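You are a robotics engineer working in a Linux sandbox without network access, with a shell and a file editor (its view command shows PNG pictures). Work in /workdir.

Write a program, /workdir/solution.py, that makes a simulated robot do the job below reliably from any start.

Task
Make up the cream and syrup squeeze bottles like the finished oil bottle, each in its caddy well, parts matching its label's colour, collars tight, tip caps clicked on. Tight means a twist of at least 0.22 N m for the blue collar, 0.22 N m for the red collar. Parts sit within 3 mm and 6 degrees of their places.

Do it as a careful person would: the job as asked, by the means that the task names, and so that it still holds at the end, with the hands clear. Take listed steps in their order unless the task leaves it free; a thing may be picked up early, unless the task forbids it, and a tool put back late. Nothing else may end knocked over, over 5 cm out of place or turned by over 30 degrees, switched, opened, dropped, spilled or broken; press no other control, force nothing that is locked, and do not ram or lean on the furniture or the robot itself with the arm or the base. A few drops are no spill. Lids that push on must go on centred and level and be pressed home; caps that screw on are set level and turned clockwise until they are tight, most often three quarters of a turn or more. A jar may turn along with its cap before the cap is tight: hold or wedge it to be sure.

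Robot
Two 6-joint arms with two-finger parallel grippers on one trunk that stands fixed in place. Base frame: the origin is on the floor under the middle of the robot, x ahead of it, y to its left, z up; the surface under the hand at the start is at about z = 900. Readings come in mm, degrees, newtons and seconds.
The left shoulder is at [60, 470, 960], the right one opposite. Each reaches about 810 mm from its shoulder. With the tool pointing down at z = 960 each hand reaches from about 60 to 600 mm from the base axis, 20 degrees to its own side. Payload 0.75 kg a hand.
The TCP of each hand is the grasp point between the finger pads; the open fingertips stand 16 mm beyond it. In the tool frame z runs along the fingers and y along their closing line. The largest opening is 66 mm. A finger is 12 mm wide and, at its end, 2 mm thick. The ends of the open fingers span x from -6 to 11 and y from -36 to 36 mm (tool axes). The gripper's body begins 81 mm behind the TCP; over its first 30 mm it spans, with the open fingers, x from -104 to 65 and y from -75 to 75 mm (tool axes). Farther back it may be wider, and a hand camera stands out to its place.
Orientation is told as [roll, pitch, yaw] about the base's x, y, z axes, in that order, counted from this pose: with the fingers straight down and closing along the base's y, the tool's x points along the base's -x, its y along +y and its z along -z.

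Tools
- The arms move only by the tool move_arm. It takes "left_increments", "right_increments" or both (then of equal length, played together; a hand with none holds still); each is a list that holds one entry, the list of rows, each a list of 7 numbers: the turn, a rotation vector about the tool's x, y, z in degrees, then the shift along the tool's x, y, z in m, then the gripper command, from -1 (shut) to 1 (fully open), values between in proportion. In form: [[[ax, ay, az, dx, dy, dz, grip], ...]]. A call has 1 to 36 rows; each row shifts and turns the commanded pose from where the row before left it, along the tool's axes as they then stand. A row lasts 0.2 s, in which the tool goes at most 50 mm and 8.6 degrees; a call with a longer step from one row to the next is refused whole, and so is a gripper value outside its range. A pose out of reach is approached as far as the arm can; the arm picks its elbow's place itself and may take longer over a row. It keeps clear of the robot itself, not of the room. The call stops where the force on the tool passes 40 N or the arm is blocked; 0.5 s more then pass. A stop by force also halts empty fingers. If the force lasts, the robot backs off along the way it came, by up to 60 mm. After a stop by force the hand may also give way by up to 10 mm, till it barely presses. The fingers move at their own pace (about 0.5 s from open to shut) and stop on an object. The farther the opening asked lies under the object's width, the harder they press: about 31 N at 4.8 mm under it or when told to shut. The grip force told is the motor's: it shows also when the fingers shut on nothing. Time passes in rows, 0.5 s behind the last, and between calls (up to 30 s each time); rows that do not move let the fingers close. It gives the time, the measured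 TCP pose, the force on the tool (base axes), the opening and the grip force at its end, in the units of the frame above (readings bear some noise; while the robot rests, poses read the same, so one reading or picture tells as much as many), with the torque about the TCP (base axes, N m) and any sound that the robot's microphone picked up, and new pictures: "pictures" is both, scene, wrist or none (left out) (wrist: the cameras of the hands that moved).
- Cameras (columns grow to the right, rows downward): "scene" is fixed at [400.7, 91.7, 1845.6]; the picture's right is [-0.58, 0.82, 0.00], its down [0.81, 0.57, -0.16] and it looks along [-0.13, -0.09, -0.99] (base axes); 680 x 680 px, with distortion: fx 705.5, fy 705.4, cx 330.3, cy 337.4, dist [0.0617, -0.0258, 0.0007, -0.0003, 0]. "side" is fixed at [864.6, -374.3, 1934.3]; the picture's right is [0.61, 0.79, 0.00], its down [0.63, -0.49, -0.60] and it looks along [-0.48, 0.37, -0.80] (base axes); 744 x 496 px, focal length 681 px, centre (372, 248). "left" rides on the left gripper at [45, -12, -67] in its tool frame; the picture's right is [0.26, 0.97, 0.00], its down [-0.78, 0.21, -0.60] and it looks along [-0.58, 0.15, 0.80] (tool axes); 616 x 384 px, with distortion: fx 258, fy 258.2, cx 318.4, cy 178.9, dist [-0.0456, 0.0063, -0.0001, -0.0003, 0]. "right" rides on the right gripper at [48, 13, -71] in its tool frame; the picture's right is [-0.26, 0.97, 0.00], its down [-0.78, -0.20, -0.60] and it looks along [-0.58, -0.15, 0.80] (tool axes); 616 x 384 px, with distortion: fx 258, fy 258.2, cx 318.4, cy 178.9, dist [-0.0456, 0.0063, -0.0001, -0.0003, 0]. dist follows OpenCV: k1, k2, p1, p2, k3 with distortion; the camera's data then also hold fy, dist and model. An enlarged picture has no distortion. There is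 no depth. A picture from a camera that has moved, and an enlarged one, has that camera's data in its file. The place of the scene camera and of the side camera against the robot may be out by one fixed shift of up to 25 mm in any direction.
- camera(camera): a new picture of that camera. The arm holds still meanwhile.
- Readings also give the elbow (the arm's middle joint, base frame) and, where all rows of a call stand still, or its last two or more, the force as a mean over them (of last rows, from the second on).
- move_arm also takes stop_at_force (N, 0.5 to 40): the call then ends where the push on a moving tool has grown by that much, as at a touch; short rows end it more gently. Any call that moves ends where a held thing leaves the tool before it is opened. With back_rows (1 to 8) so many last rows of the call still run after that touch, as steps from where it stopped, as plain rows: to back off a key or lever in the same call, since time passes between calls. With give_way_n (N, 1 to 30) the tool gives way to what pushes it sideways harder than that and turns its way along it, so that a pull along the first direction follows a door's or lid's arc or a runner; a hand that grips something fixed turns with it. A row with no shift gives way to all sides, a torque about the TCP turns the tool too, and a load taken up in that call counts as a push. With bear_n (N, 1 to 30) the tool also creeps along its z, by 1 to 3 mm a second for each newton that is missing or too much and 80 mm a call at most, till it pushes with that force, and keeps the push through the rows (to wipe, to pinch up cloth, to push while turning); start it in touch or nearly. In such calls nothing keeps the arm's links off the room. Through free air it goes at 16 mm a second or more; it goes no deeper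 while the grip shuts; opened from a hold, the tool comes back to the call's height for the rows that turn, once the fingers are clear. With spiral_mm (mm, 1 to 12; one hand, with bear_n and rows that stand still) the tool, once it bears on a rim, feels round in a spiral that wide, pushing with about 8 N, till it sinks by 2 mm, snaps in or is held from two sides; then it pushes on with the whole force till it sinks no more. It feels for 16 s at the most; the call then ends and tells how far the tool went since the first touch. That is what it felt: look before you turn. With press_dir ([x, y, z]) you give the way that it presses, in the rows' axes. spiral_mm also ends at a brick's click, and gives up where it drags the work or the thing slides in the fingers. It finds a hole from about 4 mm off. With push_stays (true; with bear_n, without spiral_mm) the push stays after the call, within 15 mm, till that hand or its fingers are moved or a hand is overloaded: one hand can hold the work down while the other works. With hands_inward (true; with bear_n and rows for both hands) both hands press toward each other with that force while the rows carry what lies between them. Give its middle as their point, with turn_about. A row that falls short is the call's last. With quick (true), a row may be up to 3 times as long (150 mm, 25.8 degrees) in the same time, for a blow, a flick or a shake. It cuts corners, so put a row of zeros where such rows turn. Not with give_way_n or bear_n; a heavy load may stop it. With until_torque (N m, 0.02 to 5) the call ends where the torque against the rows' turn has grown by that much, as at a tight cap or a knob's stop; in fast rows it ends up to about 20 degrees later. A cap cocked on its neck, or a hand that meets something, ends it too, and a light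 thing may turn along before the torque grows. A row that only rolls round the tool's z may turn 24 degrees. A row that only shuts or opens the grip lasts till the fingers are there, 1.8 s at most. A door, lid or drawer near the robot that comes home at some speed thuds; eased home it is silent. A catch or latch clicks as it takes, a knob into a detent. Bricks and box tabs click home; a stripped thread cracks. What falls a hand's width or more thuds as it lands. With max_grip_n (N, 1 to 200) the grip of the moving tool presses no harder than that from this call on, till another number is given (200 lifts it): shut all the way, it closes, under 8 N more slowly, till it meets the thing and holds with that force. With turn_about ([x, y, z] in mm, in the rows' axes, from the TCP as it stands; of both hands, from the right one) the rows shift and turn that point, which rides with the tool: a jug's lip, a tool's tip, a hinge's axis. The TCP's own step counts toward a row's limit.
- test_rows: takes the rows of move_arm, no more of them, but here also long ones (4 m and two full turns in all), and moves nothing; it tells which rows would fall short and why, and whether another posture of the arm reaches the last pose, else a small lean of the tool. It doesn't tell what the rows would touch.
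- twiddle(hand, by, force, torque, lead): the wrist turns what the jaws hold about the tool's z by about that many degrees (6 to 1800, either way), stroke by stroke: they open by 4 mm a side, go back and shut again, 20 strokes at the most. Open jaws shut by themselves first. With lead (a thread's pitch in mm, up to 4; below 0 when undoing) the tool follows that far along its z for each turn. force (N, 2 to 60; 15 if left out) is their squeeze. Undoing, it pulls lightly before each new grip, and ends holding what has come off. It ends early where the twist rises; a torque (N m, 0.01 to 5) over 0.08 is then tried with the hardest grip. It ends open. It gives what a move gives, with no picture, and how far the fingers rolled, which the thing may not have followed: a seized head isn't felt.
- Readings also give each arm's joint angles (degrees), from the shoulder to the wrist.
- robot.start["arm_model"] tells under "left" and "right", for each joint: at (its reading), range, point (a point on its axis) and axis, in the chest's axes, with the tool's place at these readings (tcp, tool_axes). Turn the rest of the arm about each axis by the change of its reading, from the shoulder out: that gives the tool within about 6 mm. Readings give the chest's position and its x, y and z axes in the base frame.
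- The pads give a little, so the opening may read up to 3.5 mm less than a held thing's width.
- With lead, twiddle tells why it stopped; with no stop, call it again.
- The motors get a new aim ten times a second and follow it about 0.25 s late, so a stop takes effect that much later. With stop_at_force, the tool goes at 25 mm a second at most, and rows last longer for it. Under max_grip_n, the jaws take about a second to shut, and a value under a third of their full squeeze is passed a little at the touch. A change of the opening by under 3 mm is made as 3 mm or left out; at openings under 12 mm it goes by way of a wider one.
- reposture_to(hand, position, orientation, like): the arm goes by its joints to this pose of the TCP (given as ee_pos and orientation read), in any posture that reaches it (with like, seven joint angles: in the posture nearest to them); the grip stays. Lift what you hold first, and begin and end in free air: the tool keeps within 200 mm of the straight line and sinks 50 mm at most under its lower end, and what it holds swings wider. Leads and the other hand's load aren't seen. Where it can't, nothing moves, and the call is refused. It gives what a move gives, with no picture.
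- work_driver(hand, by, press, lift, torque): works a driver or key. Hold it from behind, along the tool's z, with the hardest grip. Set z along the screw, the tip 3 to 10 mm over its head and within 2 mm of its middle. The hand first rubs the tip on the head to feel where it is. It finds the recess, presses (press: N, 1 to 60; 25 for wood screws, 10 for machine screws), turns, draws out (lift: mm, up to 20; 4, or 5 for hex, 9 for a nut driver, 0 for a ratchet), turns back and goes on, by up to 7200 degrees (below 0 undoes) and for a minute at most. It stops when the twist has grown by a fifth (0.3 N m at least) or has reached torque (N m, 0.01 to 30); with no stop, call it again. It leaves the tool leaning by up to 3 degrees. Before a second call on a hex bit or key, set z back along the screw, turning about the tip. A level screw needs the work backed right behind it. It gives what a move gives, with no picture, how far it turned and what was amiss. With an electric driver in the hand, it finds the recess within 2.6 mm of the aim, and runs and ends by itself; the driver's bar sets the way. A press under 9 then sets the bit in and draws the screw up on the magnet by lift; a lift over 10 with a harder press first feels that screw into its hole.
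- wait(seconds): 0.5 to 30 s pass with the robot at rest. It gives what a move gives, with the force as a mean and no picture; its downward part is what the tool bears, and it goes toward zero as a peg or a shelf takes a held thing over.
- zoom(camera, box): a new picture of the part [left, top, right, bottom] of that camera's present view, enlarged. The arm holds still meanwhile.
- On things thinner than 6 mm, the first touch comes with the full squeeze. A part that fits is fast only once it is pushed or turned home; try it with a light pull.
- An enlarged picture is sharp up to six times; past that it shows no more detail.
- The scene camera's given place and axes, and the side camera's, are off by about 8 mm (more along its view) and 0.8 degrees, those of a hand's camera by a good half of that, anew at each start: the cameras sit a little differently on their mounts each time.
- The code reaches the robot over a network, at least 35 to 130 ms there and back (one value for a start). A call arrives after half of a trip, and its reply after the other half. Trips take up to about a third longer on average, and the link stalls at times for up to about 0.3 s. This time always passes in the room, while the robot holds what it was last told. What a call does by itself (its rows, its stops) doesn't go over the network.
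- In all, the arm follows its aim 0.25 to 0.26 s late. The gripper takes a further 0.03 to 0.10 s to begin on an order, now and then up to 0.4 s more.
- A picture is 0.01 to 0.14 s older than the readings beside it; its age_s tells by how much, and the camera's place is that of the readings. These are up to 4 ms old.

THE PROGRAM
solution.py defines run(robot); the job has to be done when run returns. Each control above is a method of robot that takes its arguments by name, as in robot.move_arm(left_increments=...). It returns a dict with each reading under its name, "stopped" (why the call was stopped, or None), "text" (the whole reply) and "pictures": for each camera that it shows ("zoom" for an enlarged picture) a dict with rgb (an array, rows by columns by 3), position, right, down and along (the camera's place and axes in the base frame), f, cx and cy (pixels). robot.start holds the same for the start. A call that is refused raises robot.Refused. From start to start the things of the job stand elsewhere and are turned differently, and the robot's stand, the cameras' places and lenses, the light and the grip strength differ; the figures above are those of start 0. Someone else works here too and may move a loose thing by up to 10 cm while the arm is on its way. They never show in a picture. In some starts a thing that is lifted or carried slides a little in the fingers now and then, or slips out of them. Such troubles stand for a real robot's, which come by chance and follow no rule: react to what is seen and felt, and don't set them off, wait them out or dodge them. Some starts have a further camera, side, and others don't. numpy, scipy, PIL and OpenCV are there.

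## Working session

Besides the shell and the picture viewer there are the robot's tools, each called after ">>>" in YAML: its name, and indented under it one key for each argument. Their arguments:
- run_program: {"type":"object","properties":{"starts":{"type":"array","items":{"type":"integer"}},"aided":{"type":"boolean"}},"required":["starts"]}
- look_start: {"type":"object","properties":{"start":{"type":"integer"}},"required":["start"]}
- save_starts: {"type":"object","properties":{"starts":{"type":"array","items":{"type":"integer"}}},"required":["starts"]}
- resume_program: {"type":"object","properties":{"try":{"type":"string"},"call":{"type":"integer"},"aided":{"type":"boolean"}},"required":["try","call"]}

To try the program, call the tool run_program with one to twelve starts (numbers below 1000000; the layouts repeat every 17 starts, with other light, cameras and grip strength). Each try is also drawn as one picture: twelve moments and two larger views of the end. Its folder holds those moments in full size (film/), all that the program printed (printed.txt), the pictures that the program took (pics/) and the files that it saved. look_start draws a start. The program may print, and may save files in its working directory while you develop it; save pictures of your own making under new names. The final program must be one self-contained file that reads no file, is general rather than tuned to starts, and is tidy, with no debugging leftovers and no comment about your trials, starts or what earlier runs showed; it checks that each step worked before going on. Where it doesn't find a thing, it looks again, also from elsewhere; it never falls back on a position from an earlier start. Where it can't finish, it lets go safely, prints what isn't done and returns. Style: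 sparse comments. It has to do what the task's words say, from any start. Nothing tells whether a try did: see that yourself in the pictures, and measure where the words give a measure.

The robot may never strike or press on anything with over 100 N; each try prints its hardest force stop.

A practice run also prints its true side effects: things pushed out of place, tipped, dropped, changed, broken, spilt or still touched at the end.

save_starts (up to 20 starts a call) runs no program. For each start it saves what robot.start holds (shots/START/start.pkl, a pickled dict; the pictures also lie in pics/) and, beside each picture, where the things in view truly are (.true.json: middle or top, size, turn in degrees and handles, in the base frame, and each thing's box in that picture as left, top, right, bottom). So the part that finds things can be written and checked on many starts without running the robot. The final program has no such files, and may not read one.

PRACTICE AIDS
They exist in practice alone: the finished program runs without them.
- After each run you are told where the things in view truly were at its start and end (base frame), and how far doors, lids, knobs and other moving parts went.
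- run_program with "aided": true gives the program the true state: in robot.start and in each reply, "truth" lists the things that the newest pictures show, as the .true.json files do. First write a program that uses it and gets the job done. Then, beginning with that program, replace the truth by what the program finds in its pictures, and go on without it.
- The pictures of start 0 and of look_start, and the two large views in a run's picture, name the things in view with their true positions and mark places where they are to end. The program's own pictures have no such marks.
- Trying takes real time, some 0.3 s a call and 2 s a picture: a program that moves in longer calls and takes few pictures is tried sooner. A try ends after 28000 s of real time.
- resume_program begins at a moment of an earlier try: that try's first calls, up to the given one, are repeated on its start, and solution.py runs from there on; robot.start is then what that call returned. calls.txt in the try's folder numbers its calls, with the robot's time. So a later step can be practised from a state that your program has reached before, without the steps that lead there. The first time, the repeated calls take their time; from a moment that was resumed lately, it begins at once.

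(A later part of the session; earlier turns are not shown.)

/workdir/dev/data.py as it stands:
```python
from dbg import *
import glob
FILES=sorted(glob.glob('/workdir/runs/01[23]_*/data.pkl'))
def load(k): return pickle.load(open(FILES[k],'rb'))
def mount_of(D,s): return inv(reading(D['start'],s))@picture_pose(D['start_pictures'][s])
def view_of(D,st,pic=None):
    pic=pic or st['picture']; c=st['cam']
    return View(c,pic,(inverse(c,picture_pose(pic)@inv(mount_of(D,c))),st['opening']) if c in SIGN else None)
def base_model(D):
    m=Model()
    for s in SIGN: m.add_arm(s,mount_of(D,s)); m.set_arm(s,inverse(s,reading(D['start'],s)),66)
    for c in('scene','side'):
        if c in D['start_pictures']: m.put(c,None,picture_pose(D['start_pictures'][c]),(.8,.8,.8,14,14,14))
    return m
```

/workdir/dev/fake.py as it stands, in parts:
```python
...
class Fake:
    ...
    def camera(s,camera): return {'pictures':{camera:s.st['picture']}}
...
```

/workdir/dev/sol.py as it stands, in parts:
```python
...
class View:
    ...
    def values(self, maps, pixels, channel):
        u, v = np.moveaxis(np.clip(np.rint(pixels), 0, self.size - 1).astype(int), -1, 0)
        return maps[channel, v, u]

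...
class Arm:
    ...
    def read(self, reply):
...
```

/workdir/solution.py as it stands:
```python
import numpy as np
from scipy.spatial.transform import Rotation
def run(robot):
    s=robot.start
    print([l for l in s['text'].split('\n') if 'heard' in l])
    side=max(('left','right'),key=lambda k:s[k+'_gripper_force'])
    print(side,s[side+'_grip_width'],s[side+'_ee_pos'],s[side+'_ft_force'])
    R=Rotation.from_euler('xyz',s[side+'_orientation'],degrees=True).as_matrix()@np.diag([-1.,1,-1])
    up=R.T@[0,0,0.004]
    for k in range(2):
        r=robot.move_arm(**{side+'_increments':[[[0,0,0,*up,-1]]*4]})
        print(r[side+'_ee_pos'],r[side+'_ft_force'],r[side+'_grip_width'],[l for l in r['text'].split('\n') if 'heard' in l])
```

>>> resume_program:
  try: "030_start416"
  call: 256

```text
start 416: the program ran to its end; ended at 459 s after 2 calls; force stops 0; side effects: cream tip is still touched; picture: runs/032_start416/film.png
truly, at the start (base frame, mm): stone caddy middle [445.0, 30.0, 918.0], turned -90.0 degrees; cream squeeze bottle middle [330.0, 44.0, 962.0], turned -127.0 degrees; blue nozzle middle [488.0, 205.0, 925.0], turned -10.0 degrees; syrup squeeze bottle middle [475.0, -134.0, 962.0], turned 134.0 degrees; red nozzle middle [398.0, 170.0, 925.0], turned -4.0 degrees; blue collar middle [340.0, 125.0, 908.0], turned 79.0 degrees; blue tip cap middle [304.0, 231.0, 909.0], turned 101.0 degrees; red collar middle [334.0, -80.0, 908.0], turned 46.0 degrees; red tip cap middle [400.0, -155.0, 909.0], turned 147.0 degrees; finished oil bottle middle [465.0, 292.0, 985.0], turned -96.0 degrees; mug middle [660.0, 90.0, 947.0], turned 110.0 degrees; steel vanilla cup middle [615.0, 432.0, 953.0], turned -90.0 degrees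; top baking cabinet drawer middle [477.0, -220.0, 779.0], slid to 0.0 (shut 0.0, open 475.0); tongs middle [686.0, -20.0, 915.0], turned 0.0 degrees
truly, at the end (base frame, mm): stone caddy middle [445.0, 30.0, 918.0], turned -90.0 degrees; cream squeeze bottle middle [446.0, 78.0, 970.0], turned 179.0 degrees; blue nozzle middle [446.0, 79.0, 1048.0], turned -6.0 degrees; syrup squeeze bottle middle [475.0, -134.0, 962.0], turned 134.0 degrees; red nozzle middle [398.0, 170.0, 925.0], turned -4.0 degrees; blue collar middle [446.0, 78.0, 1029.0], turned 45.0 degrees; blue tip cap middle [443.0, 81.0, 1107.0], turned 100.0 degrees; red collar middle [334.0, -80.0, 908.0], turned 46.0 degrees; red tip cap middle [400.0, -155.0, 909.0], turned 147.0 degrees; finished oil bottle middle [465.0, 292.0, 985.0], turned -96.0 degrees; mug middle [660.0, 90.0, 947.0], turned 110.0 degrees; tongs middle [686.0, -20.0, 915.0], turned 0.0 degrees; steel vanilla cup middle [615.0, 432.0, 953.0], turned -90.0 degrees; dial middle [825.0, 205.0, 948.0], turned to 0.0 degrees (shut 0.0, open 355.0)
truly, parts that move: top baking cabinet drawer slides from 0 (shut) to 475 (open) mm: 0 at the start, 0 to 0 on the way, 0 at the end; toaster oven door turns from 0 (shut) to 88 (open) degrees: -0 at the start, -0 to -0 on the way, -0 at the end; dial turns from 0 (shut) to 355 (open) degrees: 0 at the start, 0 to 0 on the way, 0 at the end; right crockery cupboard door turns from 0 (shut) to 108 (open) degrees: 0 at the start, 0 to 0 on the way, 0 at the end
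[]
left 13.8 [441.8, 73.1, 1083.6] [9.3, -11.3, 6.4]
[440.5, 74.9, 1097.0] [-3.6, 5.2, -6.7] 13.8 []
[438.8, 76.4, 1120.4] [-6.7, 7.9, -8.4] 13.8 []
```

```bash
cd /workdir && ls runs | tail -70 | tr '\n' ' '; for d in runs/024* runs/026*; do echo "== $d"; cat $d/solution.py | head -50; cat $d/printed.txt | cut -c1-220 | head -60; done
```

```text
023_start306 023_start307 023_start308 023_start309 023_start310 023_start311 024_start307 025_start226 025_start231 025_start307 025_start312 025_start313 025_start314 025_start315 025_start316 025_start317 025_start318 025_start324 025_start327 026_start317 027_start336 027_start337 027_start338 027_start339 027_start340 027_start341 027_start342 027_start343 027_start344 027_start345 027_start346 027_start347 028_start348 028_start349 028_start350 028_start351 028_start352 028_start353 028_start358 028_start360 028_start361 028_start362 028_start363 028_start380 029_start400 029_start401 029_start402 029_start403 029_start404 029_start405 029_start406 029_start407 029_start408 029_start409 029_start410 029_start411 030_start412 030_start413 030_start414 030_start415 030_start416 030_start417 030_start418 030_start419 030_start420 030_start421 030_start422 030_start423 031_start414 032_start416 == runs/024_start307
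import sys; sys.path.insert(0,'/workdir/dev')
import scen2
run=scen2.mk('/workdir/runs/023_start307/ck_58.pkl')
[121 250s] end real 104s cpu 22s pics 18
== runs/026_start317
import sys; sys.path.insert(0,'/workdir/dev')
import scen3
run=scen3.mk('/workdir/runs/025_start317/ck_307.pkl','red cap')
0 13.3 [-14.  -11.6  -4.4] ['true [525.0, -13.0] z1061.0 yaw 157 tilt 0', 'true [525.0, -14.0] z908.0 yaw -15 tilt 0']
1 13.3 [-14.1 -11.9  -6.4] ['true [525.0, -13.0] z1063.0 yaw 157 tilt 0', 'true [525.0, -14.0] z909.0 yaw -15 tilt 0']
2 13.3 [-13.4 -12.   -9.1] ['true [526.0, -13.0] z1069.0 yaw 157 tilt 0', 'true [526.0, -14.0] z915.0 yaw -15 tilt 0']
3 13.3 [-12.  -11.7  -9.8] ['true [525.0, -13.0] z1071.0 yaw 157 tilt 1', 'true [526.0, -14.0] z917.0 yaw -16 tilt 0']
[332 550s] end real 39s cpu 4s pics 10
```

```bash
cd /workdir && grep -h -o "heard.*" runs/02[3578]*/log.txt | cut -c1-100 | sort | uniq -c | sort -rn | head -20; ls dev; cat tools/sum.sh
```

```text
     94 heard: snap
      1 heard: thud, thud stopped in row 7 (left hand): the held thing left the tool; the commanded pose is 
G.json
G0.json
__pycache__
a.out
arm.pkl
b.out
base.py
cal0.pkl
cal1.pkl
cal10.pkl
cal11.pkl
cal12.pkl
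cal13.pkl
cal14.pkl
cal15.pkl
cal16.pkl
cal2.pkl
cal3.pkl
cal4.pkl
cal5.pkl
cal6.pkl
cal7.pkl
cal8.pkl
cal9.pkl
coll.py
data.py
dbg.py
fake.py
fingers.pkl
g1.py
g2.py
g3.py
g4.py
g5.py
g6.py
g7.py
g8.py
geo.py
hook.py
k1.py
k2.py
k3.py
k4.py
k5.py
lab.py
lag.npy
log12.pkl
looks.py
m1.py
m2.pkl
m2.py
m3.py
replay.py
res.pkl
s1.py
s2.py
s3.py
s3a.out
s3b.out
scen.py
scen2.py
scen3.py
sol.py
st.pkl
st0.pkl
stair.pkl
t1.py
t10.py
t11.py
t12.py
t13.py
t14.py
t15.out
t15.py
t16.py
t17.py
t18.py
t19.py
t2.py
t20.py
t21.py
t22.py
t23.py
t24.py
t25.py
t26.py
t27.py
t28.py
t29.py
t3.py
t4.py
t5.py
t6.py
t7.py
t8.py
t9.py
v1.py
v2.py
v3.pkl
v3.py
v4.py
v5.py
v6.py
v7.py
v7_0.pkl
v7_1.pkl
v8.py
#!/bin/sh
# sum.sh NNN: the notable lines of each try of a batch
for d in /workdir/runs/$1*; do echo "--- $(basename $d)"; grep -E '!!|TROUBLE|CRASH|retrace|end real' $d/log.txt | sed "s/left joints allow[^]]*\]//; s/right joints allow[^]]*\]//" | grep -v 'heard: snap' | cut -c1-${2:-200}; echo "snaps $(grep -c 'heard: snap' $d/log.txt) plans $(grep '== transfer' $d/log.txt | sed -E "s/.*transfer (.)[a-z]* (..)[a-z]* .*'cost': ([0-9]*).*'side': '(.).*'tilt': ([0-9]*).*'spot': (.).*/\1\2:\4\5c\3\6/; s/N$//" | tr '\n' ' ')"; done
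```

```bash
cd /workdir && cat dev/scen3.py; grep -B6 -A3 'heard: snap' runs/028_start348/log.txt | cut -c1-200 | head -40; cat > solution.py <<'E'
import numpy as np
from scipy.spatial.transform import Rotation
def run(robot):
    s=robot.start
    print([l[:200] for l in s['text'].split('\n') if not l.startswith(('left_','right_','chest'))])
    side=max(('left','right'),key=lambda k:s[k+'_gripper_force'])
    print(side,s[side+'_grip_width'],s[side+'_ee_pos'],s[side+'_ft_force'])
    R=Rotation.from_euler('xyz',s[side+'_orientation'],degrees=True).as_matrix()@np.diag([-1.,1,-1])
    up=R.T@[0,0,0.002]
    def truth():
        t=robot.camera(camera=side)['truth']; t=t['things'] if isinstance(t,dict) and 'things' in t else t
        return [(x['name'][:10],x.get('foot_top_z')) for x in t if x['name'] in('blue tip cap','cream squeeze bottle')]
    print(truth())
    for k in range(12):
        r=robot.move_arm(**{side+'_increments':[[[0,0,0,*up,-1]]]})
        print(r[side+'_ee_pos'],r[side+'_ft_force'],[l for l in r['text'].split('\n') if 'heard' in l],truth())
E
grep -n "def truths" -A8 dev/*.py | head -20
```

```text
"""practice: light pull on a cap"""
from hook import *
import hook
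def mk(fn,name):
    def main(r):
        j=load(fn); m=j.model; c=name.split()[0]
        plan=plan_transfer('cap',m.pose(name),m.pose(name),j.obstacles(name)); arm=j.use(plan.side)
        j.reach(arm,name,plan.grip,lambda:grip_places(plan.grip,m.pose(name),plan.take,plan.tilt)); arm.set_grip(0)
        for k in range(4):
            arm.move(raised(arm.place,3),3); r.camera(camera=arm.side); r.camera(camera='scene')
            print(k,arm.opening,arm.force,[hook.tr(c+' '+p) for p in('cap','bottle')])
        arm.move(raised(arm.place,-12),3); j.release(arm,plan.grip)
    return wrap_run(main)
[276 476s]     l 3 [ 436.5   88.6 1121.5  -45.4   35. ] miss [-0.23 -0.74 -1.34] turn 0.3 F [-0.8 -0.6  4.1] Tz 0.03 w0.0 -+++-- 
[277 477s]     l 2 [ 441.3   83.7 1111.7  -45.4   35. ] miss [-0.43 -0.16 -1.27] turn 0.4 F [ 2.6 -1.9  4.5] Tz 0.04 w0.0 -+++-- 
[278 478s]     l 1 [ 444.6   80.4 1105.1  -45.4   35. ] miss [-0.2  -0.71  1.54] turn 0.3 F [-4.1  5.4 -2.3] Tz -0.02 w0.0 -+-+-- 
[279 479s]     l 1 [ 444.6   80.4 1101.1  -45.4   35. ] miss [-0.34  1.01 -1.62] turn 0.2 F [ 2.1 -2.6  4.4] Tz 0.02 w0.0 -+++-- 
[280 480s]     l 1 [ 444.6   80.4 1098.1  -45.4   35. ] miss [-0.2   0.8  -0.44] turn 0.4 F [ 1.2 -2.2  3.6] Tz 0.02 w0.0 -++--- 
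[281 481s]     l 1 [ 444.6   80.4 1095.1  -45.4   35. ] miss [-1.13  2.12 -1.73] turn 0.2 F [ 6.3 -6.6 12.1] Tz 0.02 w0.0 -++--- T
[282 482s] !! stopped=None | left joints allow a turn about the tool's z of: [170.0, -170.0] heard: snap
[282 482s]     bear 1.0 miss [-1.1   1.42 -0.23] F [ 5.8 -7.2 18.7] True
[283 483s]     l 3 [ 444.6   80.4 1106.1  -45.4   35. ] miss [ 1.42 -0.75  4.04] turn 0.7 F [-8.6  8.6 -6.1] Tz -0.02 w0.0 -+--++ 
[284 485s]     l 2 [ 440.5   84.5 1116.3  -45.4   35. ] miss [-0.48  1.05  2.57] turn 0.4 F [ 1.5 -3.2 -2.6] Tz -0.03 w0.0 --+--+ 
--
[505 860s]     r 1 [ 443.4  -22.8 1104.5   49.4   42. ] miss [-0.17  1.11  1.39] turn 0.2 F [-7.5 -9.6 -4.5] Tz 0.04 w0.0 ++---+ 
[506 862s]     r 1 [ 443.4  -22.8 1104.5   49.4   42. ] miss [0.14 0.37 0.77] turn 0.1 F [ -8.9 -10.3  -6.5] Tz -0.04 w0.0 ++-+++ 
[507 863s]     r 1 [ 443.4  -22.8 1100.5   49.4   42. ] miss [-0.05 -1.01 -3.69] turn 0.3 F [2.  2.1 4.8] Tz 0.02 w0.0 ++++-+ 
[508 864s]     r 1 [ 443.4  -22.8 1097.5   49.4   42. ] miss [-0.83 -0.69 -0.34] turn 0.4 F [1.8 2.1 5. ] Tz 0.05 w0.0 +++--+ 
[509 865s]     r 1 [ 443.4  -22.8 1094.5   49.4   42. ] miss [-1.07 -1.29 -2.56] turn 0.2 F [-1.8 -3.   3.5] Tz -0.01 w0.0 ++++-- T
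[510 866s]     bear 1.0 miss [-1.21 -1.51 -2.  ] F [ 5.5  6.1 16.4] False
[511 867s] !! stopped=None | right joints allow a turn about the tool's z of: [170.0, -170.0] heard: snap
[511 867s]     bear 1.6 miss [-1.01 -1.39 -1.18] F [ 7.2  7.1 21.1] True
[512 868s]     r 3 [ 443.4  -22.8 1105.5   49.4   42. ] miss [1.09 0.07 3.1 ] turn 0.6 F [ -9.9 -10.2  -6.7] Tz -0.01 w0.0 -+-+++ 
[513 869s]     r 2 [ 439.   -27.8 1114.9   49.4   42. ] miss [-2.01  0.25 -2.  ] turn 0.8 F [9.  9.7 3.7] Tz 0.04 w0.0 --+-++ 
dev/dbg.py:11:def truths(tr):
dev/dbg.py-12-    if isinstance(tr,dict): tr=tr.values()
dev/dbg.py-13-    return {NAMES[t['name']]:t for t in tr if t['name'] in NAMES}
dev/dbg.py-14-def paint(fit,scale=1,flip=None,text=''):
dev/dbg.py-15-    v=fit.view; im=cv2.resize(np.clip(v.image,0,255).astype(np.uint8)[...,::-1].copy(),None,fx=scale,fy=scale,interpolation=cv2.INTER_CUBIC)
dev/dbg.py-16-    for n,l in fit.lines.items():
dev/dbg.py-17-        for u,ch in zip(l.pixels,l.channel): cv2.circle(im,tuple(np.round(((u+.5)*scale-.5)*16).astype(int)),14,(0,255,0) if ch else (255,0,255),-1,cv2.LINE_AA,4)
dev/dbg.py-18-    flip=v.camera in SIGN if flip is None else flip
dev/dbg.py-19-    if flip: im=im[::-1,::-1].copy()
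```

```bash
cd /workdir && grep -n "NAMES" dev/dbg.py dev/base.py dev/data.py | head -3 | cut -c1-500; python - <<'E'
s=open('solution.py').read()
s=s.replace("""t=robot.camera(camera=side)['truth']; t=t['things'] if isinstance(t,dict) and 'things' in t else t""","""t=robot.camera(camera=side)['truth']; t=t.values() if isinstance(t,dict) else t""")
open('solution.py','w').write(s)
E
```

```text
dev/dbg.py:9:NAMES={'stone caddy':'caddy','cream squeeze bottle':'blue bottle','syrup squeeze bottle':'red bottle','finished oil bottle':'green oil'}
dev/dbg.py:10:for c in('red','blue'): NAMES.update({c+' nozzle':c+' nozzle',c+' collar':c+' collar',c+' tip cap':c+' cap'})
dev/dbg.py:13:    return {NAMES[t['name']]:t for t in tr if t['name'] in NAMES}
```

>>> resume_program:
  try: "030_start414"
  call: 254
  aided: true

```text
start 414: the program ran to its end; ended at 454 s after 25 calls; force stops 0; side effects: cream tip is still touched; picture: runs/033_start414/film.png
truly, at the start (base frame, mm): stone caddy middle [477.0, 99.0, 918.0], turned 162.0 degrees; cream squeeze bottle middle [387.0, 309.0, 962.0], turned -119.0 degrees; blue nozzle middle [485.0, 232.0, 925.0], turned 64.0 degrees; syrup squeeze bottle middle [467.0, -294.0, 962.0], turned -86.0 degrees; red nozzle middle [481.0, -111.0, 925.0], turned 49.0 degrees; blue collar middle [437.0, -51.0, 908.0], turned -73.0 degrees; blue tip cap middle [336.0, 187.0, 909.0], turned -101.0 degrees; red collar middle [534.0, -40.0, 908.0], turned -82.0 degrees; red tip cap middle [400.0, 207.0, 909.0], turned 57.0 degrees; finished oil bottle middle [515.0, 292.0, 985.0], turned -96.0 degrees; steel vanilla cup middle [665.0, 432.0, 953.0], turned -90.0 degrees
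truly, at the end (base frame, mm): stone caddy middle [477.0, 99.0, 918.0], turned 162.0 degrees; cream squeeze bottle middle [522.0, 85.0, 970.0], turned -107.0 degrees; blue nozzle middle [522.0, 85.0, 1048.0], turned 19.0 degrees; syrup squeeze bottle middle [467.0, -294.0, 962.0], turned -86.0 degrees; red nozzle middle [481.0, -111.0, 925.0], turned 49.0 degrees; blue collar middle [522.0, 85.0, 1029.0], turned -69.0 degrees; blue tip cap middle [521.0, 85.0, 1097.0], turned -119.0 degrees; red collar middle [534.0, -40.0, 908.0], turned -82.0 degrees; red tip cap middle [400.0, 207.0, 909.0], turned 57.0 degrees; finished oil bottle middle [515.0, 292.0, 985.0], turned -96.0 degrees; mug middle [710.0, 90.0, 947.0], turned 110.0 degrees; tongs middle [736.0, -20.0, 915.0], turned 0.0 degrees; steel vanilla cup middle [665.0, 432.0, 953.0], turned -90.0 degrees; dial middle [875.0, 205.0, 948.0], turned to 0.0 degrees (shut 0.0, open 355.0); kitchen timer middle [875.0, 205.0, 917.0], turned -90.0 degrees; steel peppercorn cup middle [855.0, 310.0, 923.0], turned -90.0 degrees
truly, parts that move: dial turns from 0 (shut) to 355 (open) degrees: 0 at the start, 0 to 0 on the way, 0 at the end; top baking cabinet drawer slides from 0 (shut) to 475 (open) mm: 0 at the start, 0 to 0 on the way, 0 at the end
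['time_s: 441.7', "left joints allow a turn about the tool's z of: [180.0, -170.0]"]
left 13.8 [520.1, 86.7, 1078.1] [10.8, -9.0, 5.8]
[('cream sque', [908.0, 1032.0]), ('blue tip c', [1061.0, 1079.0])]
[520.0, 86.7, 1078.3] [3.2, -2.6, -1.1] [] [('cream sque', [908.0, 1032.0]), ('blue tip c', [1061.0, 1079.0])]
[519.0, 86.8, 1078.6] [-1.4, 0.6, -5.5] [] [('cream sque', [908.0, 1032.0]), ('blue tip c', [1061.0, 1079.0])]
[518.9, 86.5, 1081.1] [-2.0, 1.8, -5.1] [] [('cream sque', [908.0, 1032.0]), ('blue tip c', [1064.0, 1082.0])]
[518.6, 86.8, 1081.3] [-1.3, 0.8, -4.6] [] [('cream sque', [908.0, 1032.0]), ('blue tip c', [1064.0, 1082.0])]
[518.8, 86.7, 1086.3] [-1.8, 2.4, -4.6] [] [('cream sque', [908.0, 1032.0]), ('blue tip c', [1069.0, 1087.0])]
[518.5, 87.0, 1086.9] [-1.4, 3.0, -3.9] [] [('cream sque', [908.0, 1032.0]), ('blue tip c', [1070.0, 1088.0])]
[518.4, 86.9, 1090.4] [-3.2, 2.8, -4.8] [] [('cream sque', [908.0, 1032.0]), ('blue tip c', [1073.0, 1091.0])]
[518.6, 86.9, 1093.3] [-2.9, 2.4, -6.1] [] [('cream sque', [908.0, 1032.0]), ('blue tip c', [1076.0, 1094.0])]
[518.7, 87.1, 1096.0] [-3.5, 2.2, -5.9] [] [('cream sque', [908.0, 1032.0]), ('blue tip c', [1079.0, 1097.0])]
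[518.4, 87.3, 1097.7] [-0.9, -0.4, -3.6] [] [('cream sque', [908.0, 1032.0]), ('blue tip c', [1081.0, 1099.0])]
[518.3, 87.5, 1101.2] [-3.3, 4.0, -6.1] [] [('cream sque', [908.0, 1032.0]), ('blue tip c', [1084.0, 1102.0])]
[518.4, 87.4, 1104.7] [-4.3, 3.6, -5.1] [] [('cream sque', [908.0, 1032.0]), ('blue tip c', [1088.0, 1106.0])]
```

>>> resume_program:
  try: "030_start414"
  call: 253
  aided: true

```text
start 414: the program ran to its end; ended at 453 s after 25 calls; force stops 0; side effects: cream tip is still touched; picture: runs/034_start414/film.png
truly, at the start (base frame, mm): stone caddy middle [477.0, 99.0, 918.0], turned 162.0 degrees; cream squeeze bottle middle [387.0, 309.0, 962.0], turned -119.0 degrees; blue nozzle middle [485.0, 232.0, 925.0], turned 64.0 degrees; syrup squeeze bottle middle [467.0, -294.0, 962.0], turned -86.0 degrees; red nozzle middle [481.0, -111.0, 925.0], turned 49.0 degrees; blue collar middle [437.0, -51.0, 908.0], turned -73.0 degrees; blue tip cap middle [336.0, 187.0, 909.0], turned -101.0 degrees; red collar middle [534.0, -40.0, 908.0], turned -82.0 degrees; red tip cap middle [400.0, 207.0, 909.0], turned 57.0 degrees; finished oil bottle middle [515.0, 292.0, 985.0], turned -96.0 degrees; steel vanilla cup middle [665.0, 432.0, 953.0], turned -90.0 degrees
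truly, at the end (base frame, mm): stone caddy middle [477.0, 99.0, 918.0], turned 162.0 degrees; cream squeeze bottle middle [522.0, 85.0, 970.0], turned -107.0 degrees; blue nozzle middle [523.0, 85.0, 1048.0], turned 19.0 degrees; syrup squeeze bottle middle [467.0, -294.0, 962.0], turned -86.0 degrees; red nozzle middle [481.0, -111.0, 925.0], turned 49.0 degrees; blue collar middle [522.0, 85.0, 1029.0], turned -69.0 degrees; blue tip cap middle [522.0, 86.0, 1098.0], turned -118.0 degrees; red collar middle [534.0, -40.0, 908.0], turned -82.0 degrees; red tip cap middle [400.0, 207.0, 909.0], turned 57.0 degrees; finished oil bottle middle [515.0, 292.0, 985.0], turned -96.0 degrees; mug middle [710.0, 90.0, 947.0], turned 110.0 degrees; tongs middle [736.0, -20.0, 915.0], turned 0.0 degrees; steel vanilla cup middle [665.0, 432.0, 953.0], turned -90.0 degrees; dial middle [875.0, 205.0, 948.0], turned to 0.0 degrees (shut 0.0, open 355.0); kitchen timer middle [875.0, 205.0, 917.0], turned -90.0 degrees; steel peppercorn cup middle [855.0, 310.0, 923.0], turned -90.0 degrees
truly, parts that move: top baking cabinet drawer slides from 0 (shut) to 475 (open) mm: 0 at the start, 0 to 0 on the way, 0 at the end; toaster oven temperature dial turns from 0 (shut) to 270 (open) degrees: 0 at the start, 0 to 0 on the way, 0 at the end; toaster oven door turns from 0 (shut) to 88 (open) degrees: -0 at the start, -0 to -0 on the way, -0 at the end; dial turns from 0 (shut) to 355 (open) degrees: 0 at the start, 0 to 0 on the way, 0 at the end; second baking cabinet drawer slides from 0 (shut) to 475 (open) mm: 0 at the start, 0 to 0 on the way, 0 at the end; right crockery cupboard door turns from 0 (shut) to 108 (open) degrees: 0 at the start, 0 to 0 on the way, 0 at the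 end
['time_s: 440.4', "left joints allow a turn about the tool's z of: [180.0, -170.0]"]
left 13.8 [520.4, 86.4, 1079.9] [10.7, -9.2, 4.5]
[('cream sque', [908.0, 1032.0]), ('blue tip c', [1063.0, 1081.0])]
[520.3, 86.5, 1079.8] [8.6, -7.6, 2.1] [] [('cream sque', [908.0, 1032.0]), ('blue tip c', [1063.0, 1081.0])]
[520.0, 86.7, 1079.8] [1.4, -2.5, -3.3] [] [('cream sque', [908.0, 1032.0]), ('blue tip c', [1063.0, 1081.0])]
[519.9, 87.1, 1082.6] [-1.1, 0.4, -5.0] [] [('cream sque', [908.0, 1032.0]), ('blue tip c', [1065.0, 1084.0])]
[519.8, 87.2, 1085.2] [1.4, -0.8, -4.4] [] [('cream sque', [908.0, 1032.0]), ('blue tip c', [1068.0, 1086.0])]
[519.8, 87.1, 1088.5] [-0.8, 2.1, -5.6] [] [('cream sque', [908.0, 1032.0]), ('blue tip c', [1071.0, 1089.0])]
[519.7, 87.0, 1091.1] [-1.9, 1.6, -5.0] [] [('cream sque', [908.0, 1032.0]), ('blue tip c', [1074.0, 1092.0])]
[519.5, 87.2, 1092.9] [-2.4, 2.1, -5.9] [] [('cream sque', [908.0, 1032.0]), ('blue tip c', [1076.0, 1094.0])]
[519.3, 87.4, 1095.7] [-1.8, 2.8, -4.6] [] [('cream sque', [908.0, 1032.0]), ('blue tip c', [1079.0, 1097.0])]
[519.2, 87.5, 1097.7] [-2.0, 1.4, -5.1] [] [('cream sque', [908.0, 1032.0]), ('blue tip c', [1080.0, 1099.0])]
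[519.1, 87.7, 1100.0] [-2.0, 1.6, -5.4] [] [('cream sque', [908.0, 1032.0]), ('blue tip c', [1083.0, 1101.0])]
[519.1, 87.9, 1103.5] [-2.4, 2.8, -5.5] [] [('cream sque', [908.0, 1032.0]), ('blue tip c', [1086.0, 1104.0])]
[518.9, 88.0, 1105.9] [-3.2, 3.2, -4.1] [] [('cream sque', [908.0, 1032.0]), ('blue tip c', [1089.0, 1107.0])]
```

```bash
cd /workdir && cat > solution.py <<'E'
import numpy as np
from scipy.spatial.transform import Rotation
def run(robot):
    s=robot.start; side='left'
    print([l[:200] for l in s['text'].split('\n') if not l.startswith(('left_','right_','chest'))])
    print(side,s[side+'_grip_width'],s[side+'_ee_pos'],s[side+'_ft_force'])
    R=Rotation.from_euler('xyz',s[side+'_orientation'],degrees=True).as_matrix()@np.diag([-1.,1,-1])
    up=R.T@[0,0,0.002]
    def truth():
        t=robot.camera(camera=side)['truth']; t=t.values() if isinstance(t,dict) else t
        return [(x['name'][:10],x.get('foot_top_z')) for x in t if x['name'] in('blue tip cap','cream squeeze bottle')]
    print(truth())
    r=robot.move_arm(left_increments=[[[0,0,0,0,0,0,-1]]*2]); print(r[side+'_grip_width'],[l for l in r['text'].split('\n') if 'heard' in l])
    for k in range(6):
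        r=robot.move_arm(**{side+'_increments':[[[0,0,0,*up,-1]]]})
        print(r[side+'_ee_pos'],r[side+'_ft_force'],[l for l in r['text'].split('\n') if 'heard' in l],truth())
E
```

```text
(no output)
```

>>> resume_program:
  try: "030_start414"
  call: 256
  aided: true

```text
start 414: the program ran to its end; ended at 451 s after 14 calls; force stops 0; side effects: cream tip is still touched; picture: runs/035_start414/film.png
truly, at the start (base frame, mm): stone caddy middle [477.0, 99.0, 918.0], turned 162.0 degrees; cream squeeze bottle middle [387.0, 309.0, 962.0], turned -119.0 degrees; blue nozzle middle [485.0, 232.0, 925.0], turned 64.0 degrees; syrup squeeze bottle middle [467.0, -294.0, 962.0], turned -86.0 degrees; red nozzle middle [481.0, -111.0, 925.0], turned 49.0 degrees; blue collar middle [437.0, -51.0, 908.0], turned -73.0 degrees; blue tip cap middle [336.0, 187.0, 909.0], turned -101.0 degrees; red collar middle [534.0, -40.0, 908.0], turned -82.0 degrees; red tip cap middle [400.0, 207.0, 909.0], turned 57.0 degrees; finished oil bottle middle [515.0, 292.0, 985.0], turned -96.0 degrees; steel vanilla cup middle [665.0, 432.0, 953.0], turned -90.0 degrees
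truly, at the end (base frame, mm): stone caddy middle [477.0, 99.0, 918.0], turned 162.0 degrees; cream squeeze bottle middle [522.0, 85.0, 978.0], turned -107.0 degrees; blue nozzle middle [521.0, 85.0, 1056.0], turned 19.0 degrees; syrup squeeze bottle middle [467.0, -294.0, 962.0], turned -86.0 degrees; red nozzle middle [481.0, -111.0, 925.0], turned 49.0 degrees; blue collar middle [521.0, 86.0, 1037.0], turned -69.0 degrees; blue tip cap middle [521.0, 85.0, 1078.0], turned -118.0 degrees; red collar middle [534.0, -40.0, 908.0], turned -82.0 degrees; red tip cap middle [400.0, 207.0, 909.0], turned 57.0 degrees; finished oil bottle middle [515.0, 292.0, 985.0], turned -96.0 degrees; mug middle [710.0, 90.0, 947.0], turned 110.0 degrees; tongs middle [736.0, -20.0, 915.0], turned 0.0 degrees; steel vanilla cup middle [665.0, 432.0, 953.0], turned -90.0 degrees; dial middle [875.0, 205.0, 948.0], turned to 0.0 degrees (shut 0.0, open 355.0); kitchen timer middle [875.0, 205.0, 917.0], turned -90.0 degrees; steel peppercorn cup middle [855.0, 310.0, 923.0], turned -90.0 degrees
truly, parts that move: dial turns from 0 (shut) to 355 (open) degrees: 0 at the start, 0 to 0 on the way, 0 at the end; top baking cabinet drawer slides from 0 (shut) to 475 (open) mm: 0 at the start, 0 to 0 on the way, 0 at the end
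['time_s: 443.5', "left joints allow a turn about the tool's z of: [180.0, -170.0]", 'heard: snap']
left 36.8 [519.3, 85.4, 1077.6] [9.0, -8.6, 4.1]
[('cream sque', [908.0, 1032.0]), ('blue tip c', [1061.0, 1079.0])]
13.8 []
[519.5, 86.1, 1077.3] [5.0, -3.4, -2.3] [] [('cream sque', [908.0, 1032.0]), ('blue tip c', [1061.0, 1079.0])]
[519.0, 86.8, 1077.8] [-0.9, 1.2, -6.3] [] [('cream sque', [908.0, 1032.0]), ('blue tip c', [1061.0, 1079.0])]
[518.2, 87.1, 1078.4] [-3.3, 1.7, -7.3] [] [('cream sque', [909.0, 1033.0]), ('blue tip c', [1062.0, 1080.0])]
[518.5, 87.0, 1080.9] [-2.5, 1.9, -6.9] [] [('cream sque', [911.0, 1036.0]), ('blue tip c', [1065.0, 1083.0])]
[518.4, 87.2, 1083.7] [-4.4, 2.9, -8.4] [] [('cream sque', [914.0, 1038.0]), ('blue tip c', [1067.0, 1085.0])]
[517.9, 87.3, 1085.6] [-4.0, 1.9, -7.5] [] [('cream sque', [916.0, 1040.0]), ('blue tip c', [1069.0, 1087.0])]
```

```bash
cd /workdir && python - <<'E'
import glob,re
# where in the logged runs was each snap heard?
from collections import Counter
C=Counter()
for d in sorted(glob.glob('runs/02[3578]*')):
    L=open(d+'/log.txt').read().split('\n'); step=''
    for i,l in enumerate(L):
        if '] == ' in l: step=l.split()[3]+' '+l.split()[5]
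        if 'heard: snap' in l:
            nxt=L[i+1]; n=l.split()[0]
            kind='bear' if 'bear' in nxt else ('move' if nxt.split()[0]==n else 'grip')
            C[step,kind]+=1
            if step.startswith('transfer'): print(d[-12:],step,kind,'|',L[i-2][:150],'\n     ',L[i-1][:150],'\n     ',nxt[:150]) if kind=='grip' else None
print(C)
E
```

```text
023_start303 transfer cap grip | [283 478s]   pic80 right ccad:1.00/0.4 goil:0.89/0.4 bcol:0.89/0.5 rcol:0.93/0.5 rnoz:1.00/0.5 bbot:0.87/0.5 rbot:0.79/1.0 rcap:0.94/0.1 S7  
      [283 478s]     red cap in right tool local [ 7.26  0.03 20.95] lean 153.2 | at [ 409.35 -235.9  1061.34] lean 1.0 | true [408.0, -236.0] z1061.0 yaw 2 
      [285 482s]     r 2 [ 402.8 -239.8 1090.4   33.9   26.8] miss [ 2.27 -0.63  5.31] turn 0.4 F [ 0.7 -0.8 -6.5] Tz 0.02 w36.7 +---++ 
023_start311 transfer cap grip | [309 486s]   pic84 left bcol:0.99/0.1 bnoz:1.00/0.0 bcap:0.97/0.2 S1  
      [309 486s]     blue cap in left tool local [11.41  0.03 19.5 ] lean 138.7 | at [ 579.44  132.21 1060.98] lean 1.2 | true [577.0, 129.0] z1061.0 yaw -1 
      [311 489s]     l 2 [ 569.9  137.8 1089.2  -33.1   41.8] miss [ 0.8  -0.77  1.64] turn 0.2 F [11.9 -7.9  2.8] Tz -0.01 w36.7 +-+-++ 
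028_start353 transfer cap grip | [251 429s]   pic69 left rcol:0.99/0.4 bnoz:0.91/0.2 rnoz:0.88/0.3 bcap:1.00/0.4 rcap:0.84/0.2 S1 FAILED {'red bottle': 0.1} 
      [251 429s]     red cap in left tool local [ 9.09  0.22 20.25] lean 145.2 | at [ 418.09  161.15 1061.43] lean 0.8 | true [417.0, 160.0] z1061.0 yaw 5 t 
      [253 432s]     l 2 [ 410.8  167.2 1090.1  -40.8   33.4] miss [ 1.77 -0.97  4.1 ] turn 0.1 F [-0.2  0.8 -5.6] Tz 0.03 w37.0 +---+- 
028_start380 transfer cap grip | [522 886s]   pic119 left ccad:1.00/0.3 bcol:0.76/0.3 rcol:0.89/0.2 rnoz:0.90/0.2 bbot:0.92/0.3 rbot:0.93/0.5 rcap:0.91/0.2 S2  
      [522 886s]     red cap in left tool local [ 7.45 -0.17 21.67] lean 152.9 | at [ 433.74  110.98 1061.03] lean 0.2 | true [432.0, 113.0] z1061.0 yaw 51  
      [524 889s]     l 2 [ 428.6  116.4 1091.2  -43.8   26.8] miss [-0.28  0.78  4.02] turn 0.4 F [ 1.2 -1.1 -5. ] Tz 0.01 w36.9 ---++- 
Counter({('click cap', 'bear'): 84, ('click cap', 'move'): 6, ('transfer cap', 'grip'): 4})
```

>>> resume_program:
  try: "030_start416"
  call: 258
  aided: true

```text
start 416: the program ran to its end; ended at 466 s after 14 calls; force stops 0; side effects: cream tip is still touched; picture: runs/036_start416/film.png
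truly, at the start (base frame, mm): stone caddy middle [445.0, 30.0, 918.0], turned -90.0 degrees; cream squeeze bottle middle [330.0, 44.0, 962.0], turned -127.0 degrees; blue nozzle middle [488.0, 205.0, 925.0], turned -10.0 degrees; syrup squeeze bottle middle [475.0, -134.0, 962.0], turned 134.0 degrees; red nozzle middle [398.0, 170.0, 925.0], turned -4.0 degrees; blue collar middle [340.0, 125.0, 908.0], turned 79.0 degrees; blue tip cap middle [304.0, 231.0, 909.0], turned 101.0 degrees; red collar middle [334.0, -80.0, 908.0], turned 46.0 degrees; red tip cap middle [400.0, -155.0, 909.0], turned 147.0 degrees; finished oil bottle middle [465.0, 292.0, 985.0], turned -96.0 degrees; mug middle [660.0, 90.0, 947.0], turned 110.0 degrees; steel vanilla cup middle [615.0, 432.0, 953.0], turned -90.0 degrees; top baking cabinet drawer middle [477.0, -220.0, 779.0], slid to 0.0 (shut 0.0, open 475.0); tongs middle [686.0, -20.0, 915.0], turned 0.0 degrees
truly, at the end (base frame, mm): stone caddy middle [445.0, 30.0, 918.0], turned -90.0 degrees; cream squeeze bottle middle [444.0, 79.0, 981.0], turned 180.0 degrees; blue nozzle middle [444.0, 80.0, 1059.0], turned -5.0 degrees; syrup squeeze bottle middle [475.0, -134.0, 962.0], turned 134.0 degrees; red nozzle middle [398.0, 170.0, 925.0], turned -4.0 degrees; blue collar middle [444.0, 80.0, 1040.0], turned 47.0 degrees; blue tip cap middle [444.0, 80.0, 1082.0], turned 100.0 degrees; red collar middle [334.0, -80.0, 908.0], turned 46.0 degrees; red tip cap middle [400.0, -155.0, 909.0], turned 147.0 degrees; finished oil bottle middle [465.0, 292.0, 985.0], turned -96.0 degrees; mug middle [660.0, 90.0, 947.0], turned 110.0 degrees; tongs middle [686.0, -20.0, 915.0], turned 0.0 degrees; steel vanilla cup middle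 [615.0, 432.0, 953.0], turned -90.0 degrees; dial middle [825.0, 205.0, 948.0], turned to 0.0 degrees (shut 0.0, open 355.0); top baking cabinet drawer middle [477.0, -220.0, 779.0], slid to 0.0 (shut 0.0, open 475.0); kitchen timer middle [825.0, 205.0, 917.0], turned -90.0 degrees
truly, parts that move: top baking cabinet drawer slides from 0 (shut) to 475 (open) mm: 0 at the start, 0 to 0 on the way, 0 at the end; dial turns from 0 (shut) to 355 (open) degrees: 0 at the start, 0 to 0 on the way, 0 at the end
['time_s: 458.3', "left joints allow a turn about the tool's z of: [170.0, -170.0]", 'heard: snap']
left 36.8 [442.2, 72.8, 1081.5] [5.6, -7.2, 1.0]
[('cream sque', [908.0, 1032.0]), ('blue tip c', [1061.0, 1079.0])]
13.8 []
[441.3, 73.1, 1081.6] [1.7, -0.7, -3.5] [] [('cream sque', [908.0, 1032.0]), ('blue tip c', [1061.0, 1079.0])]
[440.7, 73.9, 1081.7] [-1.3, 2.1, -6.6] [] [('cream sque', [908.0, 1033.0]), ('blue tip c', [1061.0, 1079.0])]
[440.2, 74.5, 1084.5] [-4.1, 4.0, -9.1] [] [('cream sque', [911.0, 1036.0]), ('blue tip c', [1064.0, 1082.0])]
[440.4, 74.6, 1087.6] [-6.2, 5.6, -9.5] [] [('cream sque', [914.0, 1039.0]), ('blue tip c', [1067.0, 1085.0])]
[439.8, 74.8, 1089.5] [-5.0, 6.1, -10.4] [] [('cream sque', [916.0, 1040.0]), ('blue tip c', [1069.0, 1087.0])]
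[440.0, 74.7, 1092.7] [-5.4, 6.6, -9.6] [] [('cream sque', [919.0, 1044.0]), ('blue tip c', [1073.0, 1091.0])]
```

```bash
cd /workdir && cp bak/final_solution.py solution.py && cmp solution.py runs/030_start423/solution.py && cmp solution.py runs/029_start400/solution.py && echo restored && python -c "import solution; print(solution.run)" && wc -l solution.py && cat runs/029_start4*/printed.txt runs/030_start4*/printed.txt | sort | uniq -c; grep -l Trouble runs/029_start4*/printed.txt runs/030_start4*/printed.txt | wc -l; python - <<'E'
import numpy as np
D={412:((465,70,104),(476,23),(454,116)),413:((530,139,167),(578,128),(483,150)),414:((477,99,162),(522,85),(432,114)),415:((416,-6,-3),(368,-4),(464,-8)),416:((445,30,-90),(446,78),(445,-18)),417:((470,37,-95),(474,85),(466,-11)),418:((445,30,-90),(445,78),(445,-18)),419:((511,-60,73),(497,-106),(526,-14)),420:((422,-1,172),(470,-8),(374,6)),421:((370,168,-9),(323,176),(418,160)),422:((400,-188,-82),(393,-141),(407,-236)),423:((430,-5,-97),(436,43),(424,-52))}
for s,(c,a,b) in D.items():
    r=np.exp(-1j*np.radians(c[2])); print(s,['%.1f'%abs((complex(*p)-complex(*c[:2]))*r-w) for p,w in ((a,-48),(b,48))],end='; ')
E
```

```text
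restored
<function run at 0x7f8d074b4400>
1827 solution.py
     24 Both bottles are made up.
      2 Trouble: the blue nozzle does not show where it should.
      2 Trouble: the way to the blue cap has changed.
      3 Trouble: the way to the blue collar has changed.
      2 Trouble: the way to the blue nozzle has changed.
8
412 ['0.7', '0.8']; 413 ['1.2', '0.3']; 414 ['1.1', '0.7']; 415 ['0.5', '0.5']; 416 ['1.0', '0.0']; 417 ['0.3', '0.3']; 418 ['0.0', '0.0']; 419 ['0.1', '1.0']; 420 ['0.6', '0.6']; 421 ['0.6', '0.8']; 422 ['0.6', '0.6']; 423 ['0.4', '0.7']; 
```

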